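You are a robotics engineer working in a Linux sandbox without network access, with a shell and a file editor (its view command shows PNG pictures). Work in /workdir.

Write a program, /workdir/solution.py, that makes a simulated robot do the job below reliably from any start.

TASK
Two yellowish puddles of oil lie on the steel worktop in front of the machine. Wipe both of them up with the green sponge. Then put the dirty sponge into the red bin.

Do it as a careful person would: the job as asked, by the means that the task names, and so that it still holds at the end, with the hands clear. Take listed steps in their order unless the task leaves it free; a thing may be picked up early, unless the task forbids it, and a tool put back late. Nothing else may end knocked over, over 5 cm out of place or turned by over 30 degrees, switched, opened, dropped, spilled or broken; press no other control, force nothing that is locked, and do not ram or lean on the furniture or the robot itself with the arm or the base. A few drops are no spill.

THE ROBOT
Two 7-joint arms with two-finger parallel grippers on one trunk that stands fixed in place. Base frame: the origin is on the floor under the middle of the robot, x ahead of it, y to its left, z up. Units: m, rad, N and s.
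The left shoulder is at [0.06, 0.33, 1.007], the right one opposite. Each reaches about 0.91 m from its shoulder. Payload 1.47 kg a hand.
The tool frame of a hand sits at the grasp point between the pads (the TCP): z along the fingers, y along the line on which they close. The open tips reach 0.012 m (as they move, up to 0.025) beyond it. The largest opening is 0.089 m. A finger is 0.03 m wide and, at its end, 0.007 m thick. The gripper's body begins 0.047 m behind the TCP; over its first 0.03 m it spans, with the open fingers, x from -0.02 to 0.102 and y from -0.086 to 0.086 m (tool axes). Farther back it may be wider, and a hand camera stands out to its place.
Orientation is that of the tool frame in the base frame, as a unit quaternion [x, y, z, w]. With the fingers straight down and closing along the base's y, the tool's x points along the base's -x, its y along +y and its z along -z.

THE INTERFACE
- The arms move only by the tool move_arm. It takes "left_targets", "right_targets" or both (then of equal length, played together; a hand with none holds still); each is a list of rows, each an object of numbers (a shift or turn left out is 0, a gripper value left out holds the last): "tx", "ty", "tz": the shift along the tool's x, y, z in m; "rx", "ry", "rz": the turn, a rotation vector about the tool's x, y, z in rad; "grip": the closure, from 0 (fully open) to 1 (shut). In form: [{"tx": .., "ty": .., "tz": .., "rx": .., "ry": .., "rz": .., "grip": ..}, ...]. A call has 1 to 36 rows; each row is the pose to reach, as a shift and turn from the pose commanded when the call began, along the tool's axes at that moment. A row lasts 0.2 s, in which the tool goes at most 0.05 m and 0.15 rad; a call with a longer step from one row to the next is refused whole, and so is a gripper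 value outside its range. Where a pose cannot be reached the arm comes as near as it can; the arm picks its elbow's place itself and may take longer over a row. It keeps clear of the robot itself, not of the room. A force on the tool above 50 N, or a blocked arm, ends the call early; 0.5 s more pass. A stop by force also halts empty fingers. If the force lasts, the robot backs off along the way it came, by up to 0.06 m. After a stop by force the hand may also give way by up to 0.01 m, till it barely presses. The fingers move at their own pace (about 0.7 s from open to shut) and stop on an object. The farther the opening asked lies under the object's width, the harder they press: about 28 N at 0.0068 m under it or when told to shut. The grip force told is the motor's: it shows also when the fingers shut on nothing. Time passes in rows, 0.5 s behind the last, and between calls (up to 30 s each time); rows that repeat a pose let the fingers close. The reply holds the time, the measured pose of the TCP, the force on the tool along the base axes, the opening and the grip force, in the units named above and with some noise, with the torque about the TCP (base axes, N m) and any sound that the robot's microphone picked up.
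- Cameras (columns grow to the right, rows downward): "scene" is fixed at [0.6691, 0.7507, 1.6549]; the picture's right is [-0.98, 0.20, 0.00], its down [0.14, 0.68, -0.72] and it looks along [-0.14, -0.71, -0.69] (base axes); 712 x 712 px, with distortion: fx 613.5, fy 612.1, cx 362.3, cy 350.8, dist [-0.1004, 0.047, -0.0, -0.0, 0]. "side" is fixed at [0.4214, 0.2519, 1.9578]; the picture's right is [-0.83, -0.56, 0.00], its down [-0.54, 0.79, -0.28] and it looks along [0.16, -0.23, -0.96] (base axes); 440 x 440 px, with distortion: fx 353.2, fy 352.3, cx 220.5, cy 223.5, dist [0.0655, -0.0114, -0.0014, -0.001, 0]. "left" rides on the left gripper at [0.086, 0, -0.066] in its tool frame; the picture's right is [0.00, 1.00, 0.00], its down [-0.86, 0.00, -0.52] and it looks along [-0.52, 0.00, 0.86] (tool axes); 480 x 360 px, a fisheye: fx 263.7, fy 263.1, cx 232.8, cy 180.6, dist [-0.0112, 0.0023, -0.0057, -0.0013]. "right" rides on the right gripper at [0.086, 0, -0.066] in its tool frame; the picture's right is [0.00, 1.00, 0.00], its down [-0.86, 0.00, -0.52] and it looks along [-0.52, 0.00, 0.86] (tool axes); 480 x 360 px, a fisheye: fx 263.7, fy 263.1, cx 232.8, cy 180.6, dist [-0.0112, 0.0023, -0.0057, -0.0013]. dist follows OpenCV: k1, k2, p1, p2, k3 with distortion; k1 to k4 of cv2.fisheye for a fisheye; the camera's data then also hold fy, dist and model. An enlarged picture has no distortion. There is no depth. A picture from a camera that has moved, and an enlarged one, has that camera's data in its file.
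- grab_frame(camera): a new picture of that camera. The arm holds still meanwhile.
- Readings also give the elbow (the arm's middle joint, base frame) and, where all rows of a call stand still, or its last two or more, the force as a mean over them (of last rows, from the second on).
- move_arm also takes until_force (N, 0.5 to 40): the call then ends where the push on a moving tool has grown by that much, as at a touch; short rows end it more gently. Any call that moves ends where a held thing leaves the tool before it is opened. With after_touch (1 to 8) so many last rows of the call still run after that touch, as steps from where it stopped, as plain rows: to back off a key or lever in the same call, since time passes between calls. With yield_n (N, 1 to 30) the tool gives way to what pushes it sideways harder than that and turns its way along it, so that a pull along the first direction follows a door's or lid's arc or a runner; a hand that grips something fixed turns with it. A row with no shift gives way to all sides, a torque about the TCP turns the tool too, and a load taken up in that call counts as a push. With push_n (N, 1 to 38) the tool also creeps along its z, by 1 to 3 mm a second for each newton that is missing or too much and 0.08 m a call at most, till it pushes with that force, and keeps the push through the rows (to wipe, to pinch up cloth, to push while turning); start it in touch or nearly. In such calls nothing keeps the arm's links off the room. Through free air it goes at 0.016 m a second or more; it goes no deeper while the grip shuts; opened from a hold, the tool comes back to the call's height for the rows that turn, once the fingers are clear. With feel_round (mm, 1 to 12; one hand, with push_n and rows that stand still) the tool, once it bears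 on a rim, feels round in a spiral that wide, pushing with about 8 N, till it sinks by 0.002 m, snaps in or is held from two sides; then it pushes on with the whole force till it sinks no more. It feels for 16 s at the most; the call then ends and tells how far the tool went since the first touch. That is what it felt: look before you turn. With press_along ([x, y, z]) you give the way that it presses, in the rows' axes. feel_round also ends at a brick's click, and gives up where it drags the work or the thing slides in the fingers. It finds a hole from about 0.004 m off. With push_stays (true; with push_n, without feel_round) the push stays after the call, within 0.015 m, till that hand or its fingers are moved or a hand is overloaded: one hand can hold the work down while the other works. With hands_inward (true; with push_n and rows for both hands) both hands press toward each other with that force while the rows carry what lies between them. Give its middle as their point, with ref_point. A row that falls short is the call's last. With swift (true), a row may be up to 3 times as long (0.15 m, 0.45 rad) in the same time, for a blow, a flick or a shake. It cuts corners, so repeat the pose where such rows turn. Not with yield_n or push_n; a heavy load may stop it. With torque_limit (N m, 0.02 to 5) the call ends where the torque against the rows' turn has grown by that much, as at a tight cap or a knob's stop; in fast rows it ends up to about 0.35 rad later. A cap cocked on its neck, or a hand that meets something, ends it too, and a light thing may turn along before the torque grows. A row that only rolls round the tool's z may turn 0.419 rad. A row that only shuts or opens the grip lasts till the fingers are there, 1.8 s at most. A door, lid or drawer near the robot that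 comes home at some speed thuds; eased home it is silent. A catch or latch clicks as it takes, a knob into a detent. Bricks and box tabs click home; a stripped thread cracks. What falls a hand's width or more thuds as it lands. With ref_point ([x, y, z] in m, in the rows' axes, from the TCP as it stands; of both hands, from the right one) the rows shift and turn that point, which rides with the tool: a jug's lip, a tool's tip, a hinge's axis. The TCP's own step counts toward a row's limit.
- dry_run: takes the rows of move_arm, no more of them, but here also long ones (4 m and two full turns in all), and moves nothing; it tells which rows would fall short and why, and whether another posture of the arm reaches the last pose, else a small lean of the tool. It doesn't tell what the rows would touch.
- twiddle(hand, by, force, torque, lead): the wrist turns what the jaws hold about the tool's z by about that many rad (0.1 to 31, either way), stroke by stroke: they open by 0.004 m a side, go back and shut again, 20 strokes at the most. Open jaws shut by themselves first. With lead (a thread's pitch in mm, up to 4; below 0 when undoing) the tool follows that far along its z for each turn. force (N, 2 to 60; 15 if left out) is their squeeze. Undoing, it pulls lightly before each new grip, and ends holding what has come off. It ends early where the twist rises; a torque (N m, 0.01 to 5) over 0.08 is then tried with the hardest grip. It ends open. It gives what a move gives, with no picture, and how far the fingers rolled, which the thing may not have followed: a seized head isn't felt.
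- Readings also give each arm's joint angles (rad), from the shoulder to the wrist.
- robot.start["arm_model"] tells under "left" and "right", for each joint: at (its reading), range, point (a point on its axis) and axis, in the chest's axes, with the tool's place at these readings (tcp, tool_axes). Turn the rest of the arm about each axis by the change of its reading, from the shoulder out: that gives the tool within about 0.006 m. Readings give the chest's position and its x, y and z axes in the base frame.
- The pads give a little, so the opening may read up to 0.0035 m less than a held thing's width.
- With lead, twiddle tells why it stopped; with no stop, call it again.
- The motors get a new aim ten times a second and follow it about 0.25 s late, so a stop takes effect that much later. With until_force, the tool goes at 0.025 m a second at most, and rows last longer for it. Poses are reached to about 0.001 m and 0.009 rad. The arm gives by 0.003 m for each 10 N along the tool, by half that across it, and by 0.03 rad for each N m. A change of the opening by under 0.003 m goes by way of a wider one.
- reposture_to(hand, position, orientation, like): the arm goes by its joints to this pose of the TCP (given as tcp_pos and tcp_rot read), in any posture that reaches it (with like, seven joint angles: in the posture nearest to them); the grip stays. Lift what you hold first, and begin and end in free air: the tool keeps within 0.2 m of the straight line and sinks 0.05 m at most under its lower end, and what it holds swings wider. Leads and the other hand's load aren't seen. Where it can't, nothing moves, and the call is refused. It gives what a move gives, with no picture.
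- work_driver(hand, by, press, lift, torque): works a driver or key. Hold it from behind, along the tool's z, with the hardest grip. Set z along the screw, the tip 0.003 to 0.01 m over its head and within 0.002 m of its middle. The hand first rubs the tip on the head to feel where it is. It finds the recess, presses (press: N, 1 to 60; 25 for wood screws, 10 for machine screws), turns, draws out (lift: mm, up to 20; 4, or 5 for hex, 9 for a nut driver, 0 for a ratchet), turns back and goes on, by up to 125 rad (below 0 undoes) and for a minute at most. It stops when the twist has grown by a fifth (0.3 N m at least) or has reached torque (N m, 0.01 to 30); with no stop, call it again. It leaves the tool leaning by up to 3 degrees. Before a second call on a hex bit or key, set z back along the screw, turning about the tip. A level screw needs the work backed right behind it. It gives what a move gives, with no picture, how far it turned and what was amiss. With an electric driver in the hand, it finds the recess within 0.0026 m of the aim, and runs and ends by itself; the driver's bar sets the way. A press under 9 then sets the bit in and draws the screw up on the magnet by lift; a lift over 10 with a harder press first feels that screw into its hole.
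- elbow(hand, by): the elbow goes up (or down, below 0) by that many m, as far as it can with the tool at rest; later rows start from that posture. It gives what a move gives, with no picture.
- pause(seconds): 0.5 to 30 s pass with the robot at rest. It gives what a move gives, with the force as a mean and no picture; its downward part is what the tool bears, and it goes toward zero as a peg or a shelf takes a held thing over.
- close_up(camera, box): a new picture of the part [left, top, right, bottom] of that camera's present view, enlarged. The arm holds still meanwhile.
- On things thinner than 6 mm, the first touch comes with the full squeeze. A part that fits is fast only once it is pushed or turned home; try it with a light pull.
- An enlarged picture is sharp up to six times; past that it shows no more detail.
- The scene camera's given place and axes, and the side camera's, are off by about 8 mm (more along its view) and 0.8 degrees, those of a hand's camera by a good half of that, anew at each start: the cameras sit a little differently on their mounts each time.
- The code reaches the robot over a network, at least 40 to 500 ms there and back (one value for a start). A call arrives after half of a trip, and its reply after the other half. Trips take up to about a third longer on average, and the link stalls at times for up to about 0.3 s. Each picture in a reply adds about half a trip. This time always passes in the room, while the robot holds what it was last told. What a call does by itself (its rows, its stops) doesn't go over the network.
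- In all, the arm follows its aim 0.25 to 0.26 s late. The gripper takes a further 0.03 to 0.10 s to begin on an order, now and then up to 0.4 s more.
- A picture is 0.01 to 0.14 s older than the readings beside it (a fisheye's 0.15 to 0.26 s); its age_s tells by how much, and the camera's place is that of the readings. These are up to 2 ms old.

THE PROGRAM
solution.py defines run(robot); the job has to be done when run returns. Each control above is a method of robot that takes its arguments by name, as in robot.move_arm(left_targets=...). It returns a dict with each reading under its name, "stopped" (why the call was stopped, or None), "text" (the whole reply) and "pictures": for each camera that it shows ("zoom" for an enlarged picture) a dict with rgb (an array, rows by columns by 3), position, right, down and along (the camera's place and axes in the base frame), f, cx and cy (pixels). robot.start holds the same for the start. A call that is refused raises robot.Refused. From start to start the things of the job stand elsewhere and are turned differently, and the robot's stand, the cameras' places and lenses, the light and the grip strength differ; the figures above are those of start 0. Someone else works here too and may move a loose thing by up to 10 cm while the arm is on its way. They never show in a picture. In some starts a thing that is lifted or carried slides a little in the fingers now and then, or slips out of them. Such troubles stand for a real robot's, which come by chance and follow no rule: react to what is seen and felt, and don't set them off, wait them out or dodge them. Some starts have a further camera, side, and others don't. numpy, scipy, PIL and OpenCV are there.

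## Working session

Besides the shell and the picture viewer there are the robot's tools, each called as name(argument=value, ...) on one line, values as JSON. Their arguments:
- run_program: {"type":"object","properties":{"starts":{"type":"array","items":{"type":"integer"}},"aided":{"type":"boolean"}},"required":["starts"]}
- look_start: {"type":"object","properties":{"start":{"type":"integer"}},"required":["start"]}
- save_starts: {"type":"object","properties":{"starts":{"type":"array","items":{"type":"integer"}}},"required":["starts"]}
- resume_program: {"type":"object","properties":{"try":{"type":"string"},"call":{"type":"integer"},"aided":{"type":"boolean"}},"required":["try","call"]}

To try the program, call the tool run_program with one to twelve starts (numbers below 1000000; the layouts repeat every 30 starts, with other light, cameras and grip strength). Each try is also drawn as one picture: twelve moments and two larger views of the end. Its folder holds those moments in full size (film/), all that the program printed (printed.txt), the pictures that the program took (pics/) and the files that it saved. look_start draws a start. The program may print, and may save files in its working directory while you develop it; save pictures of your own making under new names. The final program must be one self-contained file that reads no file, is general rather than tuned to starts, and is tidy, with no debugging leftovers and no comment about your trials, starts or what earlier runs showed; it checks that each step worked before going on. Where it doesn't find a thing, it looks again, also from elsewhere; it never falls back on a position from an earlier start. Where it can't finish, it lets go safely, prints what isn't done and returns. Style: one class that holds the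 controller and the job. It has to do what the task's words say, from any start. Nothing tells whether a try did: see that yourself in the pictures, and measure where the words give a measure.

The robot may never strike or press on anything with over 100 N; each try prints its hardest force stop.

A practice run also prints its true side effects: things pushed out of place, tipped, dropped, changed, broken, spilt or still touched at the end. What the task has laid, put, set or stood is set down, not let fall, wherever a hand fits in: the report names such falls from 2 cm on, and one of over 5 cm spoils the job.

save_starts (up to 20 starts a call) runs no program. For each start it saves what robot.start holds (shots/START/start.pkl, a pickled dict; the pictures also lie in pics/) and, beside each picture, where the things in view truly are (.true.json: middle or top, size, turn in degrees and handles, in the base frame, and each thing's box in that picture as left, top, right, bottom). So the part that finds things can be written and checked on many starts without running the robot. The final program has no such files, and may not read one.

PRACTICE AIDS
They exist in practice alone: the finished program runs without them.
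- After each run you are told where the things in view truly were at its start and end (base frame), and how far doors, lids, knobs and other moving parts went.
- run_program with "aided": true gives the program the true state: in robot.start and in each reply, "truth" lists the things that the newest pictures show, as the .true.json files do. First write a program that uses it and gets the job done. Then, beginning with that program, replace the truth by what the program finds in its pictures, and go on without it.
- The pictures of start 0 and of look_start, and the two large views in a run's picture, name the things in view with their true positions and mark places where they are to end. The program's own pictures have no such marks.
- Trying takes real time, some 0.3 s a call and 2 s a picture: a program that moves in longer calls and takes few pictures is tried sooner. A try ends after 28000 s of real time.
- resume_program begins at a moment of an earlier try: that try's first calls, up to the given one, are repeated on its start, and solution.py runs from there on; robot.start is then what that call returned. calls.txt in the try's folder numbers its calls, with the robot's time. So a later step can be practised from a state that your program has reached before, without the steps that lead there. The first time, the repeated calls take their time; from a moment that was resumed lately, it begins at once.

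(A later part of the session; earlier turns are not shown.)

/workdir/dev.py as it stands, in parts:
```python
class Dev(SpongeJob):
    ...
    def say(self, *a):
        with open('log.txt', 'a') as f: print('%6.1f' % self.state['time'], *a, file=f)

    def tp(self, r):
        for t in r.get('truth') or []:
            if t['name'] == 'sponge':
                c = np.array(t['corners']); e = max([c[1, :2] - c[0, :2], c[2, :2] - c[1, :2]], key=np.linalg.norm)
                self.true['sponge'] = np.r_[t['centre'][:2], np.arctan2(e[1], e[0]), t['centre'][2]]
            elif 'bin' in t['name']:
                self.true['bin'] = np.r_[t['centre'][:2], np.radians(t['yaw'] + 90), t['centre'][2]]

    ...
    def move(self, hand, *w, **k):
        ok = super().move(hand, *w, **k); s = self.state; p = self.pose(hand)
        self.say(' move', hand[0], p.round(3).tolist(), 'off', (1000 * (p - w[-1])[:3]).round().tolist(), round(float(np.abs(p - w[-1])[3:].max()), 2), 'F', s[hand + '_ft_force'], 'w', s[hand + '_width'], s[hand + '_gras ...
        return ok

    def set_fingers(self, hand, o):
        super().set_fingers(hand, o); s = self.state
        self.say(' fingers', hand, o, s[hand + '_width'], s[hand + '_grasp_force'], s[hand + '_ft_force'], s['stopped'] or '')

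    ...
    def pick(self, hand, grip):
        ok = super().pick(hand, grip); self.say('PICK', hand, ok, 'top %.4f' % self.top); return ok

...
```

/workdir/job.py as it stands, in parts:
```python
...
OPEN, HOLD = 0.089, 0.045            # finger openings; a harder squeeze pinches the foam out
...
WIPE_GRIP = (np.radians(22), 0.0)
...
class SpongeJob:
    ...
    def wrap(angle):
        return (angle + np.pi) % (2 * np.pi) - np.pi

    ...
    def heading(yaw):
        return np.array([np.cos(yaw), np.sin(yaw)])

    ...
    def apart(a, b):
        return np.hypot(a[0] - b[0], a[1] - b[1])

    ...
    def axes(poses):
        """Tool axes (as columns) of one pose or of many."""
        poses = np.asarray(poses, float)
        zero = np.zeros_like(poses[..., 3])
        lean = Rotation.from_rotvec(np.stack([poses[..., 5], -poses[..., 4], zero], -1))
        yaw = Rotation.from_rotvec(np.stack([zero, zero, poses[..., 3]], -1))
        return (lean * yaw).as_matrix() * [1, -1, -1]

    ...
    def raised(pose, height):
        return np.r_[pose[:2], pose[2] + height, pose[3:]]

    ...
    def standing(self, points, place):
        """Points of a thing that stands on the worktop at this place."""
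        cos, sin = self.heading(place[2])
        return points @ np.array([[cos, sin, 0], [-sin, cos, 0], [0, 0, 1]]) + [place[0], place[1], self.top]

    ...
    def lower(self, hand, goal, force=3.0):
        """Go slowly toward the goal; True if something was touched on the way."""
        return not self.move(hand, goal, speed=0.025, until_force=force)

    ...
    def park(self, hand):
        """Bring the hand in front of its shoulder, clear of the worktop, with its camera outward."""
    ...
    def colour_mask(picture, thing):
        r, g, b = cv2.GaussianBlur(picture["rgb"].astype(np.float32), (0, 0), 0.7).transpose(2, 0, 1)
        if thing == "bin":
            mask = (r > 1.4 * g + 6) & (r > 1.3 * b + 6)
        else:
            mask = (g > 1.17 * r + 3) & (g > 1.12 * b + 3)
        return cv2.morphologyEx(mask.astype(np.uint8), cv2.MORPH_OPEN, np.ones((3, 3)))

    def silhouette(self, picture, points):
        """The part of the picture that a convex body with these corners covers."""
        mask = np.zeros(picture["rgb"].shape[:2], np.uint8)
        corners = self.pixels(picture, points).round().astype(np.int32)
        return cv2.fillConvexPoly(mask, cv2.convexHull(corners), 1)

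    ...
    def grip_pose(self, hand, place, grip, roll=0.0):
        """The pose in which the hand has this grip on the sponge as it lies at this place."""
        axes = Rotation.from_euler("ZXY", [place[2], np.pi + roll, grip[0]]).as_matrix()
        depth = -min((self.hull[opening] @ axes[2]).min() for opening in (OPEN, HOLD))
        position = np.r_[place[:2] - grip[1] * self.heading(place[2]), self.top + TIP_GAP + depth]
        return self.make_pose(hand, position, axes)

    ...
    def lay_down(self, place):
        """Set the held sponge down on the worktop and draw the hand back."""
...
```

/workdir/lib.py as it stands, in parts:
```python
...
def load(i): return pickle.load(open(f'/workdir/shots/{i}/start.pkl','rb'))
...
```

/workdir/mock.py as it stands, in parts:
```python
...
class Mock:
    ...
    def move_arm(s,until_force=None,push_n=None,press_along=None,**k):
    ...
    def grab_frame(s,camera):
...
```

```bash
cd /workdir; cat > stress.py <<'EOF'


def run(robot):
    J = Dev(robot); h = 'left'
    J.tp(robot.start); J.bin = J.true['bin'][:3]
    seed = int(abs(J.true['sponge'][0] * 1e4 + J.bin[0] * 1e5)); rng = np.random.default_rng(seed)
    def peek():
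        r = robot.grab_frame(camera=h); J.tp(r); J.n += 1
        return J.true['sponge']
    def clings():
        t = peek(); return t[3] > 0.843
    J.park('left')
    J.sponge = J.true['sponge'][:3]
    home = np.r_[max(min(J.sponge[0], 0.70), 0.55), 0.30, 0.0]
    J.pick(h, WIPE_GRIP)
    J.lay_down(home)
    for k in range(22):
        t = peek()
        if abs(t[3] - 0.836) > 0.005 or J.apart(t, home) > 0.06: J.say('LOST', t); break
        roll = np.radians(rng.choice([0, 9, 9, 12, 15]) * rng.choice([-1, 1])); gap = rng.choice([0, 0, 0.004, 0.008]); hold = rng.choice([0.045, 0.045, 0.04])
        place = np.r_[t[:2], J.wrap(2 * t[2]) / 2]
        pose = J.raised(J.grip_pose(h, place, WIPE_GRIP, roll), gap)
        J.move(h, J.raised(pose, 0.04), pose, speed=0.1)
        J.set_fingers(h, hold)
        goal = J.grip_pose(h, home, WIPE_GRIP)
        J.move(h, J.raised(pose, 0.035), J.raised(goal, 0.035), speed=0.08)
        J.lower(h, J.raised(goal, -0.004), force=2.5)
        z = J.pose(h)[2] - goal[2]; f = J.state['left_grasp_force']
        J.set_fingers(h, OPEN)
        J.move(h, J.raised(goal, 0.04), speed=0.06)
        c = clings()
        J.say('CYCLE', k, 'roll %.0f gap %.3f hold %.3f touch %.3f f %.1f' % (np.degrees(roll), gap, hold, z, f), 'CLINGS' if c else 'free', 'pic', J.n, J.true['sponge'].round(3))
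        if c:
            low = J.raised(goal, -0.012)
            ax = J.axes(low)
            def shifted(dx, dy): return low + np.r_[dx * J.heading(low[3]) + dy * J.heading(low[3] + np.pi / 2), 0, 0, 0, 0]
            def s_down(): J.move(h, low, speed=0.05)
            def s_along(): J.move(h, low, shifted(0.02, 0), shifted(-0.02, 0), low, speed=0.06)
            def s_side(): J.move(h, low, shifted(0, 0.012), shifted(0, -0.012), low, speed=0.06)
            def s_regrip():
                J.move(h, goal, speed=0.05); J.set_fingers(h, HOLD); J.set_fingers(h, OPEN)
            def s_turn(): J.move(h, low, low + [0, 0, 0, .3, 0, 0], low - [0, 0, 0, .3, 0, 0], low, speed=0.06)
            def s_shake():
                J.move(h, J.raised(goal, 0.005), speed=0.05)
                J.state = robot.move_arm(left_targets=[{'ty': 0.03 * (-1) ** i} for i in range(8)] + [{}, {}], swift=True)
            order = [s_down] + list(rng.permutation([s_along, s_side, s_regrip, s_turn, s_shake]))
            for s in order:
                s(); J.move(h, J.raised(goal, 0.04), speed=0.06)
                c = clings(); J.say('FREE', s.__name__, 'still' if c else 'FREED', 'pic', J.n, J.true['sponge'].round(3))
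                if not c: break
            if c: break
EOF
cat job.py dev.py stress.py > solution.py
```

```text
(no output)
```

run_program(starts=[2,4,5,6,8,10,11,12], aided=true)

```text
start 2: the program ran to its end; ended at 313 s after 202 calls; force stops 0; side effects: sponge was laid on the spill, not wiped over it; picture: runs/010_start2/film.png
truly, at the start (base frame, m): sponge middle [0.661, 0.331, 0.836]; reject bin middle [0.857, -0.267, 0.882], turned -24.0 degrees
truly, at the end (base frame, m): sponge middle [0.658, 0.289, 0.836]; reject bin middle [0.857, -0.267, 0.882], turned -24.0 degrees; red cap middle [0.611, 0.629, 0.83], turned -90.0 degrees; red cap middle [0.658, 0.655, 0.83], turned -90.0 degrees; cap tray middle [0.635, 0.675, 0.829], turned -90.0 degrees; red cap middle [0.611, 0.675, 0.83], turned -90.0 degrees; red cap middle [0.658, 0.701, 0.83], turned -90.0 degrees; emergency stop button middle [0.907, 0.64, 0.905], slid to 0.0 (shut 0.0, open 0.008); red cap middle [0.611, 0.721, 0.83], turned -90.0 degrees
truly, parts that move: reset button slides from 0 (shut) to 4 (open) mm: -0 at the start, -0 to -0 on the way, -0 at the end; cycle button slides from 0 (shut) to 4 (open) mm: -0 at the start, -0 to -0 on the way, -0 at the end; emergency stop button slides from 0 (shut) to 8 (open) mm: 0 at the start, 0 to 0 on the way, 0 at the end; fill button slides from 0 (shut) to 4 (open) mm: -0 at the start, -0 to -0 on the way, -0 at the end; dose dial turns from 0 (shut) to 90 (open) degrees: 0 at the start, 0 to 0 on the way, 0 at the end

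start 4: the program ran to its end; ended at 259 s after 211 calls; force stops 0; side effects: sponge was laid on the spill, not wiped over it; picture: runs/010_start4/film.png
truly, at the start (base frame, m): sponge middle [0.793, 0.372, 0.836]; reject bin middle [0.715, -0.317, 0.882], turned 114.0 degrees
truly, at the end (base frame, m): sponge middle [0.699, 0.298, 0.836]; reject bin middle [0.715, -0.317, 0.882], turned 114.0 degrees; red cap middle [0.611, 0.679, 0.83], turned -90.0 degrees; reset button middle [0.826, 0.682, 0.883], slid to -0.0 (shut 0.0, open 0.004); red cap middle [0.658, 0.705, 0.83], turned -90.0 degrees; cap tray middle [0.635, 0.725, 0.829], turned -90.0 degrees; red cap middle [0.611, 0.725, 0.83], turned -90.0 degrees; emergency stop button middle [0.907, 0.69, 0.905], slid to 0.0 (shut 0.0, open 0.008); cycle button middle [0.826, 0.73, 0.883], slid to -0.0 (shut 0.0, open 0.004)
truly, parts that move: reset button slides from 0 (shut) to 4 (open) mm: -0 at the start, -0 to -0 on the way, -0 at the end; emergency stop button slides from 0 (shut) to 8 (open) mm: 0 at the start, 0 to 0 on the way, 0 at the end; cycle button slides from 0 (shut) to 4 (open) mm: -0 at the start, -0 to -0 on the way, -0 at the end; fill button slides from 0 (shut) to 4 (open) mm: -0 at the start, -0 to -0 on the way, -0 at the end; dose dial turns from 0 (shut) to 90 (open) degrees: 0 at the start, 0 to 0 on the way, 0 at the end; head up button slides from 0 (shut) to 4 (open) mm: -0 at the start, -0 to -0 on the way, -0 at the end

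start 5: the program ran to its end; ended at 302 s after 217 calls; force stops 0; side effects: sponge was laid on the spill, not wiped over it; picture: runs/010_start5/film.png
truly, at the start (base frame, m): sponge middle [0.781, 0.266, 0.836]; reject bin middle [0.855, -0.314, 0.882], turned 71.0 degrees; red cap middle [0.611, 0.579, 0.83], turned -90.0 degrees; red cap middle [0.611, 0.625, 0.83], turned -90.0 degrees; red cap middle [0.611, 0.671, 0.83], turned -90.0 degrees; cap tray middle [0.635, 0.625, 0.829], turned -90.0 degrees
truly, at the end (base frame, m): sponge middle [0.7, 0.3, 0.836]; reject bin middle [0.855, -0.314, 0.882], turned 71.0 degrees; red cap middle [0.611, 0.579, 0.83], turned -90.0 degrees; reset button middle [0.826, 0.582, 0.883], slid to -0.0 (shut 0.0, open 0.004); red cap middle [0.658, 0.605, 0.83], turned -90.0 degrees; cap tray middle [0.635, 0.625, 0.829], turned -90.0 degrees; red cap middle [0.611, 0.625, 0.83], turned -90.0 degrees; cycle button middle [0.826, 0.63, 0.883], slid to -0.0 (shut 0.0, open 0.004); emergency stop button middle [0.907, 0.59, 0.905], slid to 0.0 (shut 0.0, open 0.008); red cap middle [0.658, 0.651, 0.83], turned -90.0 degrees; red cap middle [0.611, 0.671, 0.83], turned -90.0 degrees; fill button middle [0.826, 0.678, 0.883], slid to -0.0 (shut 0.0, open 0.004); dose dial middle [0.905, 0.665, 0.888], turned to 0.0 degrees (shut 0.0, open 90.0); rubber stamp middle [0.74, 0.722, 0.859], turned -90.0 degrees; head up button middle [0.826, 0.726, 0.883], slid to -0.0 (shut 0.0, open 0.004)
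truly, parts that move: reset button slides from 0 (shut) to 4 (open) mm: -0 at the start, -0 to -0 on the way, -0 at the end; emergency stop button slides from 0 (shut) to 8 (open) mm: 0 at the start, 0 to 0 on the way, 0 at the end; cycle button slides from 0 (shut) to 4 (open) mm: -0 at the start, -0 to -0 on the way, -0 at the end; fill button slides from 0 (shut) to 4 (open) mm: -0 at the start, -0 to -0 on the way, -0 at the end; dose dial turns from 0 (shut) to 90 (open) degrees: 0 at the start, 0 to 0 on the way, 0 at the end; head up button slides from 0 (shut) to 4 (open) mm: -0 at the start, -0 to -0 on the way, -0 at the end

start 6: the program ran to its end; ended at 285 s after 208 calls; force stops 0; side effects: sponge was laid on the spill, not wiped over it; picture: runs/010_start6/film.png
truly, at the start (base frame, m): sponge middle [0.607, 0.342, 0.836]; reject bin middle [0.614, -0.465, 0.882], turned 16.0 degrees
truly, at the end (base frame, m): sponge middle [0.608, 0.3, 0.836]; reject bin middle [0.614, -0.465, 0.882], turned 16.0 degrees; red cap middle [0.611, 0.579, 0.83], turned -90.0 degrees; red cap middle [0.658, 0.605, 0.83], turned -90.0 degrees; red cap middle [0.611, 0.625, 0.83], turned -90.0 degrees; cap tray middle [0.635, 0.625, 0.829], turned -90.0 degrees; reset button middle [0.826, 0.582, 0.883], slid to -0.0 (shut 0.0, open 0.004); red cap middle [0.658, 0.651, 0.83], turned -90.0 degrees; red cap middle [0.611, 0.671, 0.83], turned -90.0 degrees; cycle button middle [0.826, 0.63, 0.883], slid to -0.0 (shut 0.0, open 0.004); emergency stop button middle [0.907, 0.59, 0.905], slid to 0.0 (shut 0.0, open 0.008); fill button middle [0.826, 0.678, 0.883], slid to -0.0 (shut 0.0, open 0.004); rubber stamp middle [0.74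, 0.722, 0.859], turned -90.0 degrees
truly, parts that move: reset button slides from 0 (shut) to 4 (open) mm: -0 at the start, -0 to -0 on the way, -0 at the end; cycle button slides from 0 (shut) to 4 (open) mm: -0 at the start, -0 to -0 on the way, -0 at the end; emergency stop button slides from 0 (shut) to 8 (open) mm: 0 at the start, 0 to 0 on the way, 0 at the end; fill button slides from 0 (shut) to 4 (open) mm: -0 at the start, -0 to -0 on the way, -0 at the end; dose dial turns from 0 (shut) to 90 (open) degrees: 0 at the start, 0 to 0 on the way, 0 at the end; head up button slides from 0 (shut) to 4 (open) mm: -0 at the start, -0 to -0 on the way, -0 at the end

start 8: the program ran to its end; ended at 266 s after 202 calls; force stops 0; side effects: sponge was laid on the spill, not wiped over it; picture: runs/010_start8/film.png
truly, at the start (base frame, m): sponge middle [0.663, 0.304, 0.836]; reject bin middle [0.824, -0.177, 0.882], turned 100.0 degrees
truly, at the end (base frame, m): sponge middle [0.662, 0.31, 0.836]; reject bin middle [0.824, -0.177, 0.882], turned 100.0 degrees; red cap middle [0.611, 0.629, 0.83], turned -90.0 degrees; red cap middle [0.658, 0.655, 0.83], turned -90.0 degrees; reset button middle [0.826, 0.632, 0.883], slid to -0.0 (shut 0.0, open 0.004); cap tray middle [0.635, 0.675, 0.829], turned -90.0 degrees; red cap middle [0.611, 0.675, 0.83], turned -90.0 degrees; red cap middle [0.658, 0.701, 0.83], turned -90.0 degrees; cycle button middle [0.826, 0.68, 0.883], slid to -0.0 (shut 0.0, open 0.004); emergency stop button middle [0.907, 0.64, 0.905], slid to 0.0 (shut 0.0, open 0.008); red cap middle [0.611, 0.721, 0.83], turned -90.0 degrees
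truly, parts that move: reset button slides from 0 (shut) to 4 (open) mm: -0 at the start, -0 to -0 on the way, -0 at the end; cycle button slides from 0 (shut) to 4 (open) mm: -0 at the start, -0 to -0 on the way, -0 at the end; emergency stop button slides from 0 (shut) to 8 (open) mm: 0 at the start, 0 to 0 on the way, 0 at the end; fill button slides from 0 (shut) to 4 (open) mm: -0 at the start, -0 to -0 on the way, -0 at the end

start 10: the program ran to its end; ended at 260 s after 211 calls; force stops 0; side effects: sponge was laid on the spill, not wiped over it; picture: runs/010_start10/film.png
truly, at the start (base frame, m): sponge middle [0.572, 0.332, 0.836]; reject bin middle [0.7, -0.252, 0.882], turned -70.0 degrees
truly, at the end (base frame, m): sponge middle [0.572, 0.3, 0.836]; reject bin middle [0.7, -0.252, 0.882], turned -70.0 degrees; red cap middle [0.561, 0.629, 0.83], turned -90.0 degrees; red cap middle [0.608, 0.655, 0.83], turned -90.0 degrees; red cap middle [0.561, 0.675, 0.83], turned -90.0 degrees; cap tray middle [0.585, 0.675, 0.829], turned -90.0 degrees; reset button middle [0.776, 0.632, 0.883], slid to -0.0 (shut 0.0, open 0.004); red cap middle [0.608, 0.701, 0.83], turned -90.0 degrees; red cap middle [0.561, 0.721, 0.83], turned -90.0 degrees; cycle button middle [0.776, 0.68, 0.883], slid to -0.0 (shut 0.0, open 0.004); emergency stop button middle [0.857, 0.64, 0.905], slid to 0.0 (shut 0.0, open 0.008)
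truly, parts that move: reset button slides from 0 (shut) to 4 (open) mm: -0 at the start, -0 to -0 on the way, -0 at the end; cycle button slides from 0 (shut) to 4 (open) mm: -0 at the start, -0 to -0 on the way, -0 at the end; emergency stop button slides from 0 (shut) to 8 (open) mm: 0 at the start, 0 to 0 on the way, 0 at the end; fill button slides from 0 (shut) to 4 (open) mm: -0 at the start, -0 to -0 on the way, -0 at the end

start 11: the program ran to its end; ended at 266 s after 208 calls; force stops 0; side effects: none; picture: runs/010_start11/film.png
truly, at the start (base frame, m): sponge middle [0.724, 0.437, 0.836]; reject bin middle [0.731, -0.353, 0.882], turned -51.0 degrees
truly, at the end (base frame, m): sponge middle [0.698, 0.3, 0.836]; reject bin middle [0.731, -0.353, 0.882], turned -51.0 degrees; red cap middle [0.661, 0.679, 0.83], turned -90.0 degrees; red cap middle [0.708, 0.705, 0.83], turned -90.0 degrees; reset button middle [0.876, 0.682, 0.883], slid to -0.0 (shut 0.0, open 0.004); cap tray middle [0.685, 0.725, 0.829], turned -90.0 degrees; red cap middle [0.661, 0.725, 0.83], turned -90.0 degrees
truly, parts that move: reset button slides from 0 (shut) to 4 (open) mm: -0 at the start, -0 to -0 on the way, -0 at the end; cycle button slides from 0 (shut) to 4 (open) mm: -0 at the start, -0 to -0 on the way, -0 at the end; emergency stop button slides from 0 (shut) to 8 (open) mm: 0 at the start, 0 to 0 on the way, 0 at the end; fill button slides from 0 (shut) to 4 (open) mm: -0 at the start, -0 to -0 on the way, -0 at the end; dose dial turns from 0 (shut) to 90 (open) degrees: 0 at the start, 0 to 0 on the way, 0 at the end; head up button slides from 0 (shut) to 4 (open) mm: -0 at the start, -0 to -0 on the way, -0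 at the end

start 12: the program ran to its end; ended at 322 s after 205 calls; force stops 0; side effects: sponge was laid on the spill, not wiped over it; picture: runs/010_start12/film.png
truly, at the start (base frame, m): sponge middle [0.731, 0.315, 0.836]; reject bin middle [0.608, -0.326, 0.882], turned 17.0 degrees; red cap middle [0.611, 0.579, 0.83], turned -90.0 degrees; red cap middle [0.611, 0.625, 0.83], turned -90.0 degrees; red cap middle [0.611, 0.671, 0.83], turned -90.0 degrees; cap tray middle [0.635, 0.625, 0.829], turned -90.0 degrees
truly, at the end (base frame, m): sponge middle [0.7, 0.3, 0.836]; reject bin middle [0.608, -0.326, 0.882], turned 17.0 degrees; red cap middle [0.611, 0.579, 0.83], turned -90.0 degrees; reset button middle [0.826, 0.582, 0.883], slid to -0.0 (shut 0.0, open 0.004); red cap middle [0.658, 0.605, 0.83], turned -90.0 degrees; cap tray middle [0.635, 0.625, 0.829], turned -90.0 degrees; red cap middle [0.611, 0.625, 0.83], turned -90.0 degrees; cycle button middle [0.826, 0.63, 0.883], slid to -0.0 (shut 0.0, open 0.004); emergency stop button middle [0.907, 0.59, 0.905], slid to 0.0 (shut 0.0, open 0.008); red cap middle [0.658, 0.651, 0.83], turned -90.0 degrees; red cap middle [0.611, 0.671, 0.83], turned -90.0 degrees; fill button middle [0.826, 0.678, 0.883], slid to -0.0 (shut 0.0, open 0.004); dose dial middle [0.905, 0.665, 0.888], turned to 0.0 degrees (shut 0.0, open 90.0); rubber stamp middle [0.74, 0.722, 0.859], turned -90.0 degrees; head up button middle [0.826, 0.726, 0.883], slid to -0.0 (shut 0.0, open 0.004)
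truly, parts that move: reset button slides from 0 (shut) to 4 (open) mm: -0 at the start, -0 to -0 on the way, -0 at the end; cycle button slides from 0 (shut) to 4 (open) mm: -0 at the start, -0 to -0 on the way, -0 at the end; emergency stop button slides from 0 (shut) to 8 (open) mm: 0 at the start, 0 to 0 on the way, 0 at the end; fill button slides from 0 (shut) to 4 (open) mm: -0 at the start, -0 to -0 on the way, -0 at the end; dose dial turns from 0 (shut) to 90 (open) degrees: 0 at the start, 0 to 0 on the way, 0 at the end; head up button slides from 0 (shut) to 4 (open) mm: -0 at the start, -0 to -0 on the way, -0 at the end
```

```bash
cd /workdir; for d in runs/010_*; do echo == $d; grep -E "CLINGS|FREE|LOST" $d/log.txt; done; cat runs/010_*/log.txt | grep CYCLE | awk '{r=$5<0?-$5:$5; k="roll "r" gap "$7" hold "$9; n[k]++; if($14=="CLINGS")c[k]++} END{for(k in n) print k, n[k], c[k]+0}' | sort -k2,2n -k4,4 -k6,6
```

```text
== runs/010_start10
  33.5 CYCLE 0 roll 9 gap 0.004 hold 0.045 touch 0.016 f 4.3 CLINGS pic 4 [0.572 0.287 3.13  0.863]
  37.4 FREE s_down FREED pic 5 [ 0.57   0.286 -3.086  0.836]
 121.0 CYCLE 9 roll 9 gap 0.000 hold 0.040 touch 0.014 f 6.5 CLINGS pic 23 [0.572 0.286 3.142 0.863]
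 125.1 FREE s_down FREED pic 24 [0.57  0.29  3.142 0.836]
 134.6 CYCLE 10 roll 12 gap 0.000 hold 0.045 touch 0.014 f 4.6 CLINGS pic 26 [0.569 0.286 3.13  0.862]
 138.6 FREE s_down FREED pic 27 [ 0.569  0.289 -3.119  0.836]
 157.1 CYCLE 12 roll 9 gap 0.008 hold 0.040 touch 0.021 f 4.0 CLINGS pic 31 [0.571 0.286 3.119 0.859]
 161.0 FREE s_down FREED pic 32 [ 0.571  0.288 -3.119  0.836]
 199.2 CYCLE 16 roll -15 gap 0.008 hold 0.040 touch 0.023 f 2.8 CLINGS pic 40 [0.569 0.314 3.097 0.86 ]
 203.1 FREE s_down still pic 41 [0.571 0.315 3.13  0.859]
 208.4 FREE s_along FREED pic 42 [ 0.569  0.308 -3.108  0.836]
 227.5 CYCLE 18 roll -15 gap 0.004 hold 0.040 touch 0.022 f 3.4 CLINGS pic 46 [ 0.57   0.314 -3.028  0.858]
 231.5 FREE s_down FREED pic 47 [ 0.579  0.293 -2.94   0.836]
== runs/010_start11
 104.2 CYCLE 7 roll 9 gap 0.000 hold 0.040 touch 0.013 f 6.2 CLINGS pic 18 [0.698 0.288 3.142 0.865]
 108.3 FREE s_down FREED pic 19 [ 0.698  0.289 -3.13   0.836]
 137.1 CYCLE 10 roll 9 gap 0.008 hold 0.040 touch 0.021 f 3.7 CLINGS pic 25 [ 0.697  0.286 -3.13   0.859]
 141.2 FREE s_down FREED pic 26 [ 0.698  0.29  -3.108  0.836]
 160.8 CYCLE 12 roll -15 gap 0.008 hold 0.040 touch 0.024 f 3.6 CLINGS pic 30 [0.698 0.315 3.108 0.857]
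 164.9 FREE s_down FREED pic 31 [0.7   0.311 3.142 0.836]
 174.2 CYCLE 13 roll -12 gap 0.008 hold 0.040 touch 0.022 f 3.8 CLINGS pic 33 [0.698 0.313 3.108 0.86 ]
 178.5 FREE s_down FREED pic 34 [0.7   0.312 3.119 0.836]
 207.4 CYCLE 16 roll -12 gap 0.008 hold 0.040 touch 0.022 f 3.2 CLINGS pic 40 [ 0.698  0.315 -3.04   0.858]
 211.5 FREE s_down FREED pic 41 [ 0.706  0.294 -2.94   0.836]
 232.1 CYCLE 18 roll -12 gap 0.000 hold 0.045 touch 0.014 f 5.3 CLINGS pic 45 [ 0.703  0.313 -3.108  0.867]
 236.2 FREE s_down FREED pic 46 [0.7   0.311 3.142 0.836]
== runs/010_start12
  40.1 CYCLE 0 roll 12 gap 0.000 hold 0.045 touch 0.014 f 4.6 CLINGS pic 4 [0.699 0.286 3.119 0.866]
  45.0 FREE s_down FREED pic 5 [0.697 0.289 3.13  0.836]
  81.1 CYCLE 3 roll 9 gap 0.008 hold 0.040 touch 0.021 f 3.1 CLINGS pic 11 [0.698 0.285 3.075 0.857]
  86.3 FREE s_down FREED pic 12 [0.708 0.308 2.986 0.836]
 135.6 CYCLE 7 roll -12 gap 0.000 hold 0.045 touch 0.015 f 4.0 CLINGS pic 20 [ 0.701  0.314 -3.13   0.866]
 140.5 FREE s_down FREED pic 21 [0.701 0.311 3.119 0.836]
 165.2 CYCLE 9 roll 12 gap 0.000 hold 0.040 touch 0.015 f 5.7 CLINGS pic 25 [0.701 0.285 3.108 0.865]
 170.2 FREE s_down FREED pic 26 [ 0.699  0.288 -3.119  0.836]
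 206.0 CYCLE 12 roll -15 gap 0.000 hold 0.040 touch 0.019 f 4.8 CLINGS pic 32 [ 0.701  0.314 -3.119  0.859]
 211.1 FREE s_down FREED pic 33 [0.701 0.315 3.108 0.836]
== runs/010_start2
  76.0 CYCLE 3 roll -15 gap 0.000 hold 0.045 touch 0.016 f 4.7 CLINGS pic 10 [ 0.664  0.316 -3.119  0.862]
  80.9 FREE s_down FREED pic 11 [0.663 0.311 3.142 0.836]
 202.1 CYCLE 13 roll 15 gap 0.000 hold 0.045 touch 0.016 f 4.4 CLINGS pic 31 [0.662 0.287 3.13  0.862]
 207.1 FREE s_down FREED pic 32 [ 0.659  0.288 -3.13   0.836]
 243.3 CYCLE 16 roll 9 gap 0.004 hold 0.045 touch 0.015 f 4.7 CLINGS pic 38 [0.659 0.286 3.142 0.868]
 248.2 FREE s_down FREED pic 39 [ 0.659  0.29  -3.13   0.836]
 306.9 CYCLE 21 roll 9 gap 0.000 hold 0.040 touch 0.014 f 6.2 CLINGS pic 49 [0.661 0.286 3.108 0.863]
 311.9 FREE s_down FREED pic 50 [ 0.658  0.289 -3.13   0.836]
== runs/010_start4
  53.2 CYCLE 2 roll -9 gap 0.004 hold 0.045 touch 0.015 f 5.2 CLINGS pic 8 [ 0.699  0.314 -3.097  0.865]
  57.0 FREE s_down FREED pic 9 [0.698 0.311 3.142 0.836]
  84.5 CYCLE 5 roll -9 gap 0.004 hold 0.045 touch 0.016 f 5.2 CLINGS pic 15 [ 0.699  0.313 -3.097  0.865]
  88.4 FREE s_down FREED pic 16 [0.698 0.311 3.13  0.836]
 135.5 CYCLE 10 roll 15 gap 0.000 hold 0.045 touch 0.016 f 5.2 CLINGS pic 26 [0.7   0.288 3.142 0.866]
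 139.4 FREE s_down FREED pic 27 [ 0.699  0.289 -3.13   0.836]
 157.9 CYCLE 12 roll -9 gap 0.004 hold 0.045 touch 0.016 f 4.9 CLINGS pic 31 [ 0.699  0.314 -3.097  0.865]
 161.8 FREE s_down still pic 32 [ 0.7    0.312 -3.063  0.862]
 166.9 FREE s_side FREED pic 33 [0.697 0.301 3.13  0.836]
 223.5 CYCLE 18 roll -12 gap 0.000 hold 0.045 touch 0.014 f 5.0 CLINGS pic 45 [ 0.701  0.314 -3.075  0.866]
 227.4 FREE s_down FREED pic 46 [ 0.7    0.311 -3.108  0.836]
 236.7 CYCLE 19 roll -12 gap 0.000 hold 0.045 touch 0.014 f 5.2 CLINGS pic 48 [ 0.7    0.314 -3.108  0.863]
 240.6 FREE s_down FREED pic 49 [0.7   0.312 3.13  0.836]
== runs/010_start5
  37.6 CYCLE 0 roll -15 gap 0.008 hold 0.040 touch 0.023 f 3.7 CLINGS pic 4 [0.697 0.315 3.108 0.856]
  41.8 FREE s_down still pic 5 [0.699 0.312 3.13  0.859]
  47.6 FREE s_along FREED pic 6 [0.701 0.31  3.086 0.836]
  68.0 CYCLE 2 roll -12 gap 0.004 hold 0.040 touch 0.020 f 4.4 CLINGS pic 10 [0.698 0.313 3.119 0.859]
  72.5 FREE s_down still pic 11 [0.698 0.313 3.097 0.859]
  78.1 FREE s_side FREED pic 12 [0.701 0.301 3.142 0.836]
 110.2 CYCLE 5 roll 12 gap 0.000 hold 0.040 touch 0.017 f 5.7 CLINGS pic 18 [0.698 0.286 3.142 0.863]
 114.6 FREE s_down FREED pic 19 [0.697 0.289 3.142 0.836]
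 135.7 CYCLE 7 roll 9 gap 0.008 hold 0.040 touch 0.020 f 4.5 CLINGS pic 23 [ 0.697  0.287 -3.119  0.858]
 140.1 FREE s_down FREED pic 24 [ 0.696  0.29  -3.075  0.836]
 183.2 CYCLE 11 roll -9 gap 0.000 hold 0.040 touch 0.015 f 5.9 CLINGS pic 32 [ 0.701  0.312 -3.086  0.866]
 187.6 FREE s_down FREED pic 33 [0.701 0.311 3.142 0.836]
 197.8 CYCLE 12 roll -9 gap 0.008 hold 0.045 touch 0.020 f 3.0 CLINGS pic 35 [0.697 0.314 3.119 0.857]
 202.2 FREE s_down FREED pic 36 [0.7   0.312 3.13  0.836]
 276.1 CYCLE 19 roll -15 gap 0.004 hold 0.040 touch 0.023 f 4.2 CLINGS pic 50 [0.7   0.314 3.119 0.859]
 280.6 FREE s_down FREED pic 51 [0.702 0.31  3.142 0.836]
== runs/010_start6
  48.1 CYCLE 1 roll 15 gap 0.000 hold 0.045 touch 0.017 f 4.6 CLINGS pic 6 [0.608 0.286 3.13  0.865]
  52.4 FREE s_down FREED pic 7 [0.605 0.289 3.13  0.836]
  63.0 CYCLE 2 roll 15 gap 0.000 hold 0.040 touch 0.018 f 5.4 CLINGS pic 9 [ 0.605  0.285 -3.108  0.858]
  67.3 FREE s_down FREED pic 10 [0.606 0.289 3.142 0.836]
 192.6 CYCLE 14 roll 9 gap 0.008 hold 0.040 touch 0.021 f 3.8 CLINGS pic 34 [0.608 0.286 3.041 0.858]
 196.9 FREE s_down FREED pic 35 [0.617 0.305 3.008 0.836]
 218.2 CYCLE 16 roll -9 gap 0.008 hold 0.045 touch 0.018 f 4.1 CLINGS pic 39 [0.604 0.313 3.13  0.86 ]
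 222.5 FREE s_down still pic 40 [ 0.607  0.314 -3.097  0.858]
 228.2 FREE s_along FREED pic 41 [ 0.607  0.311 -3.13   0.836]
 270.1 CYCLE 20 roll 9 gap 0.004 hold 0.045 touch 0.016 f 4.9 CLINGS pic 49 [0.607 0.287 3.119 0.865]
 274.4 FREE s_down FREED pic 50 [ 0.606  0.288 -3.13   0.836]
== runs/010_start8
  75.6 CYCLE 4 roll 12 gap 0.008 hold 0.045 touch 0.020 f 3.0 CLINGS pic 12 [0.663 0.287 3.074 0.858]
  79.8 FREE s_down FREED pic 13 [0.664 0.289 3.074 0.836]
 182.7 CYCLE 14 roll -12 gap 0.004 hold 0.040 touch 0.021 f 4.7 CLINGS pic 33 [ 0.663  0.314 -3.13   0.861]
 187.0 FREE s_down FREED pic 34 [0.664 0.311 3.13  0.836]
 246.7 CYCLE 20 roll -12 gap 0.008 hold 0.045 touch 0.021 f 2.3 CLINGS pic 46 [ 0.662  0.316 -3.108  0.858]
 251.0 FREE s_down FREED pic 47 [0.663 0.311 3.142 0.836]
 260.9 CYCLE 21 roll -9 gap 0.008 hold 0.045 touch 0.019 f 3.0 CLINGS pic 49 [ 0.662  0.316 -3.108  0.858]
 265.2 FREE s_down FREED pic 50 [0.662 0.31  3.142 0.836]
roll 0 gap 0.000 hold 0.040 7 0
roll 0 gap 0.000 hold 0.045 6 0
roll 0 gap 0.004 hold 0.040 4 0
roll 0 gap 0.004 hold 0.045 3 0
roll 0 gap 0.008 hold 0.040 3 0
roll 0 gap 0.008 hold 0.045 11 0
roll 9 gap 0.000 hold 0.040 16 4
roll 9 gap 0.000 hold 0.045 22 0
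roll 9 gap 0.004 hold 0.040 5 0
roll 9 gap 0.004 hold 0.045 11 6
roll 9 gap 0.008 hold 0.040 9 5
roll 9 gap 0.008 hold 0.045 9 3
roll 12 gap 0.000 hold 0.040 8 2
roll 12 gap 0.000 hold 0.045 13 6
roll 12 gap 0.004 hold 0.040 4 2
roll 12 gap 0.004 hold 0.045 4 0
roll 12 gap 0.008 hold 0.040 3 2
roll 12 gap 0.008 hold 0.045 4 2
roll 15 gap 0.000 hold 0.040 5 2
roll 15 gap 0.000 hold 0.045 8 4
roll 15 gap 0.004 hold 0.040 4 2
roll 15 gap 0.004 hold 0.045 6 0
roll 15 gap 0.008 hold 0.040 8 3
roll 15 gap 0.008 hold 0.045 3 0
```

```bash
cd /workdir; cat lib.py; cat > t_cling.py <<'EOF'
import glob,re,types,json
from lib import *
import job
G=job.SpongeJob(types.SimpleNamespace(start=load(2)))
out={True:[],False:[]}
for d in sorted(glob.glob('runs/010_*')):
    fs=sorted(glob.glob(d+'/pics/*_left.png'))[1:]
    home=None
    for l in open(d+'/log.txt'):
        m=re.search(r'(CLINGS|free|still|FREED) pic (\d+) \[(.*)\]',l)
        if not m: continue
        f=fs[int(m[2])-1];t=np.array(m[3].split(),float)
        p=json.load(open(f[:-4]+'.json'));p={k:(np.array(v) if isinstance(v,list) else v) for k,v in p.items()};p['rgb']=cv2.imread(f)[:,:,::-1].copy();p['camera']='left'
        place=[t[0],0.30,0]
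        s=G.silhouette(p,G.standing(G.shape['sponge'],place))
        g=G.colour_mask(p,'sponge')
        out[m[1] in('CLINGS','still')].append((g.sum()/s.sum(),f))
for k in out:
    v=np.array([a for a,_ in out[k]]);print(k,len(v),np.percentile(v,[0,5,50,95,100]).round(2),min(out[k])[1],max(out[k])[1])
EOF
python3 t_cling.py
```

```text
import pickle,json,numpy as np,cv2
def load(i): return pickle.load(open(f'/workdir/shots/{i}/start.pkl','rb'))
def truth(i):
    T={}
    for c in load(i)['pictures']:
        for t in json.load(open(f'/workdir/shots/{i}/pics/000_{c}.true.json'))['things']: T[t['name']]=t
    return T
def loadpic(path):
    p=json.load(open(path.replace('.png','.json')))
    p['rgb']=cv2.imread(path)[:,:,::-1].copy()
    return p
def project(p,X):
    X=np.asarray(X,float)
    d=X-np.asarray(p['position'])
    x,y,z=d@np.asarray(p['right']),d@np.asarray(p['down']),d@np.asarray(p['along'])
    k=p.get('dist')
    if p.get('model')=='fisheye':
        r=np.hypot(x,y)+1e-12;t=np.arctan2(r,z);t2=t*t
        s=t*(1+t2*(k[0]+t2*(k[1]+t2*(k[2]+t2*k[3]))))/r
        a,b=x*s,y*s
    else:
        a,b=x/z,y/z
        if k is not None:
            r2=a*a+b*b;s=1+r2*(k[0]+r2*(k[1]+r2*k[4]))
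            a,b=a*s+2*k[2]*a*b+k[3]*(r2+2*a*a),b*s+k[2]*(r2+2*b*b)+2*k[3]*a*b
    return np.stack([p['cx']+p['f']*a,p['cy']+p.get('fy',p['f'])*b],-1)
def top(p,z=0.82,xr=(0.35,1.15),yr=(-0.8,0.8),res=0.002):
    xs=np.arange(xr[1],xr[0],-res);ys=np.arange(yr[1],yr[0],-res)
    G=np.stack(np.broadcast_arrays(xs[:,None],ys[None,:],z),-1)
    uv=project(p,G).astype(np.float32)
    return cv2.remap(np.ascontiguousarray(p['rgb'][:,:,::-1]),uv[...,0],uv[...,1],cv2.INTER_LINEAR)
True 48 [1.34 1.37 1.53 1.74 1.75] runs/010_start6/pics/051_left.png runs/010_start4/pics/211_left.png
False 176 [0.93 1.04 1.11 1.18 1.19] runs/010_start6/pics/122_left.png runs/010_start4/pics/235_left.png
```

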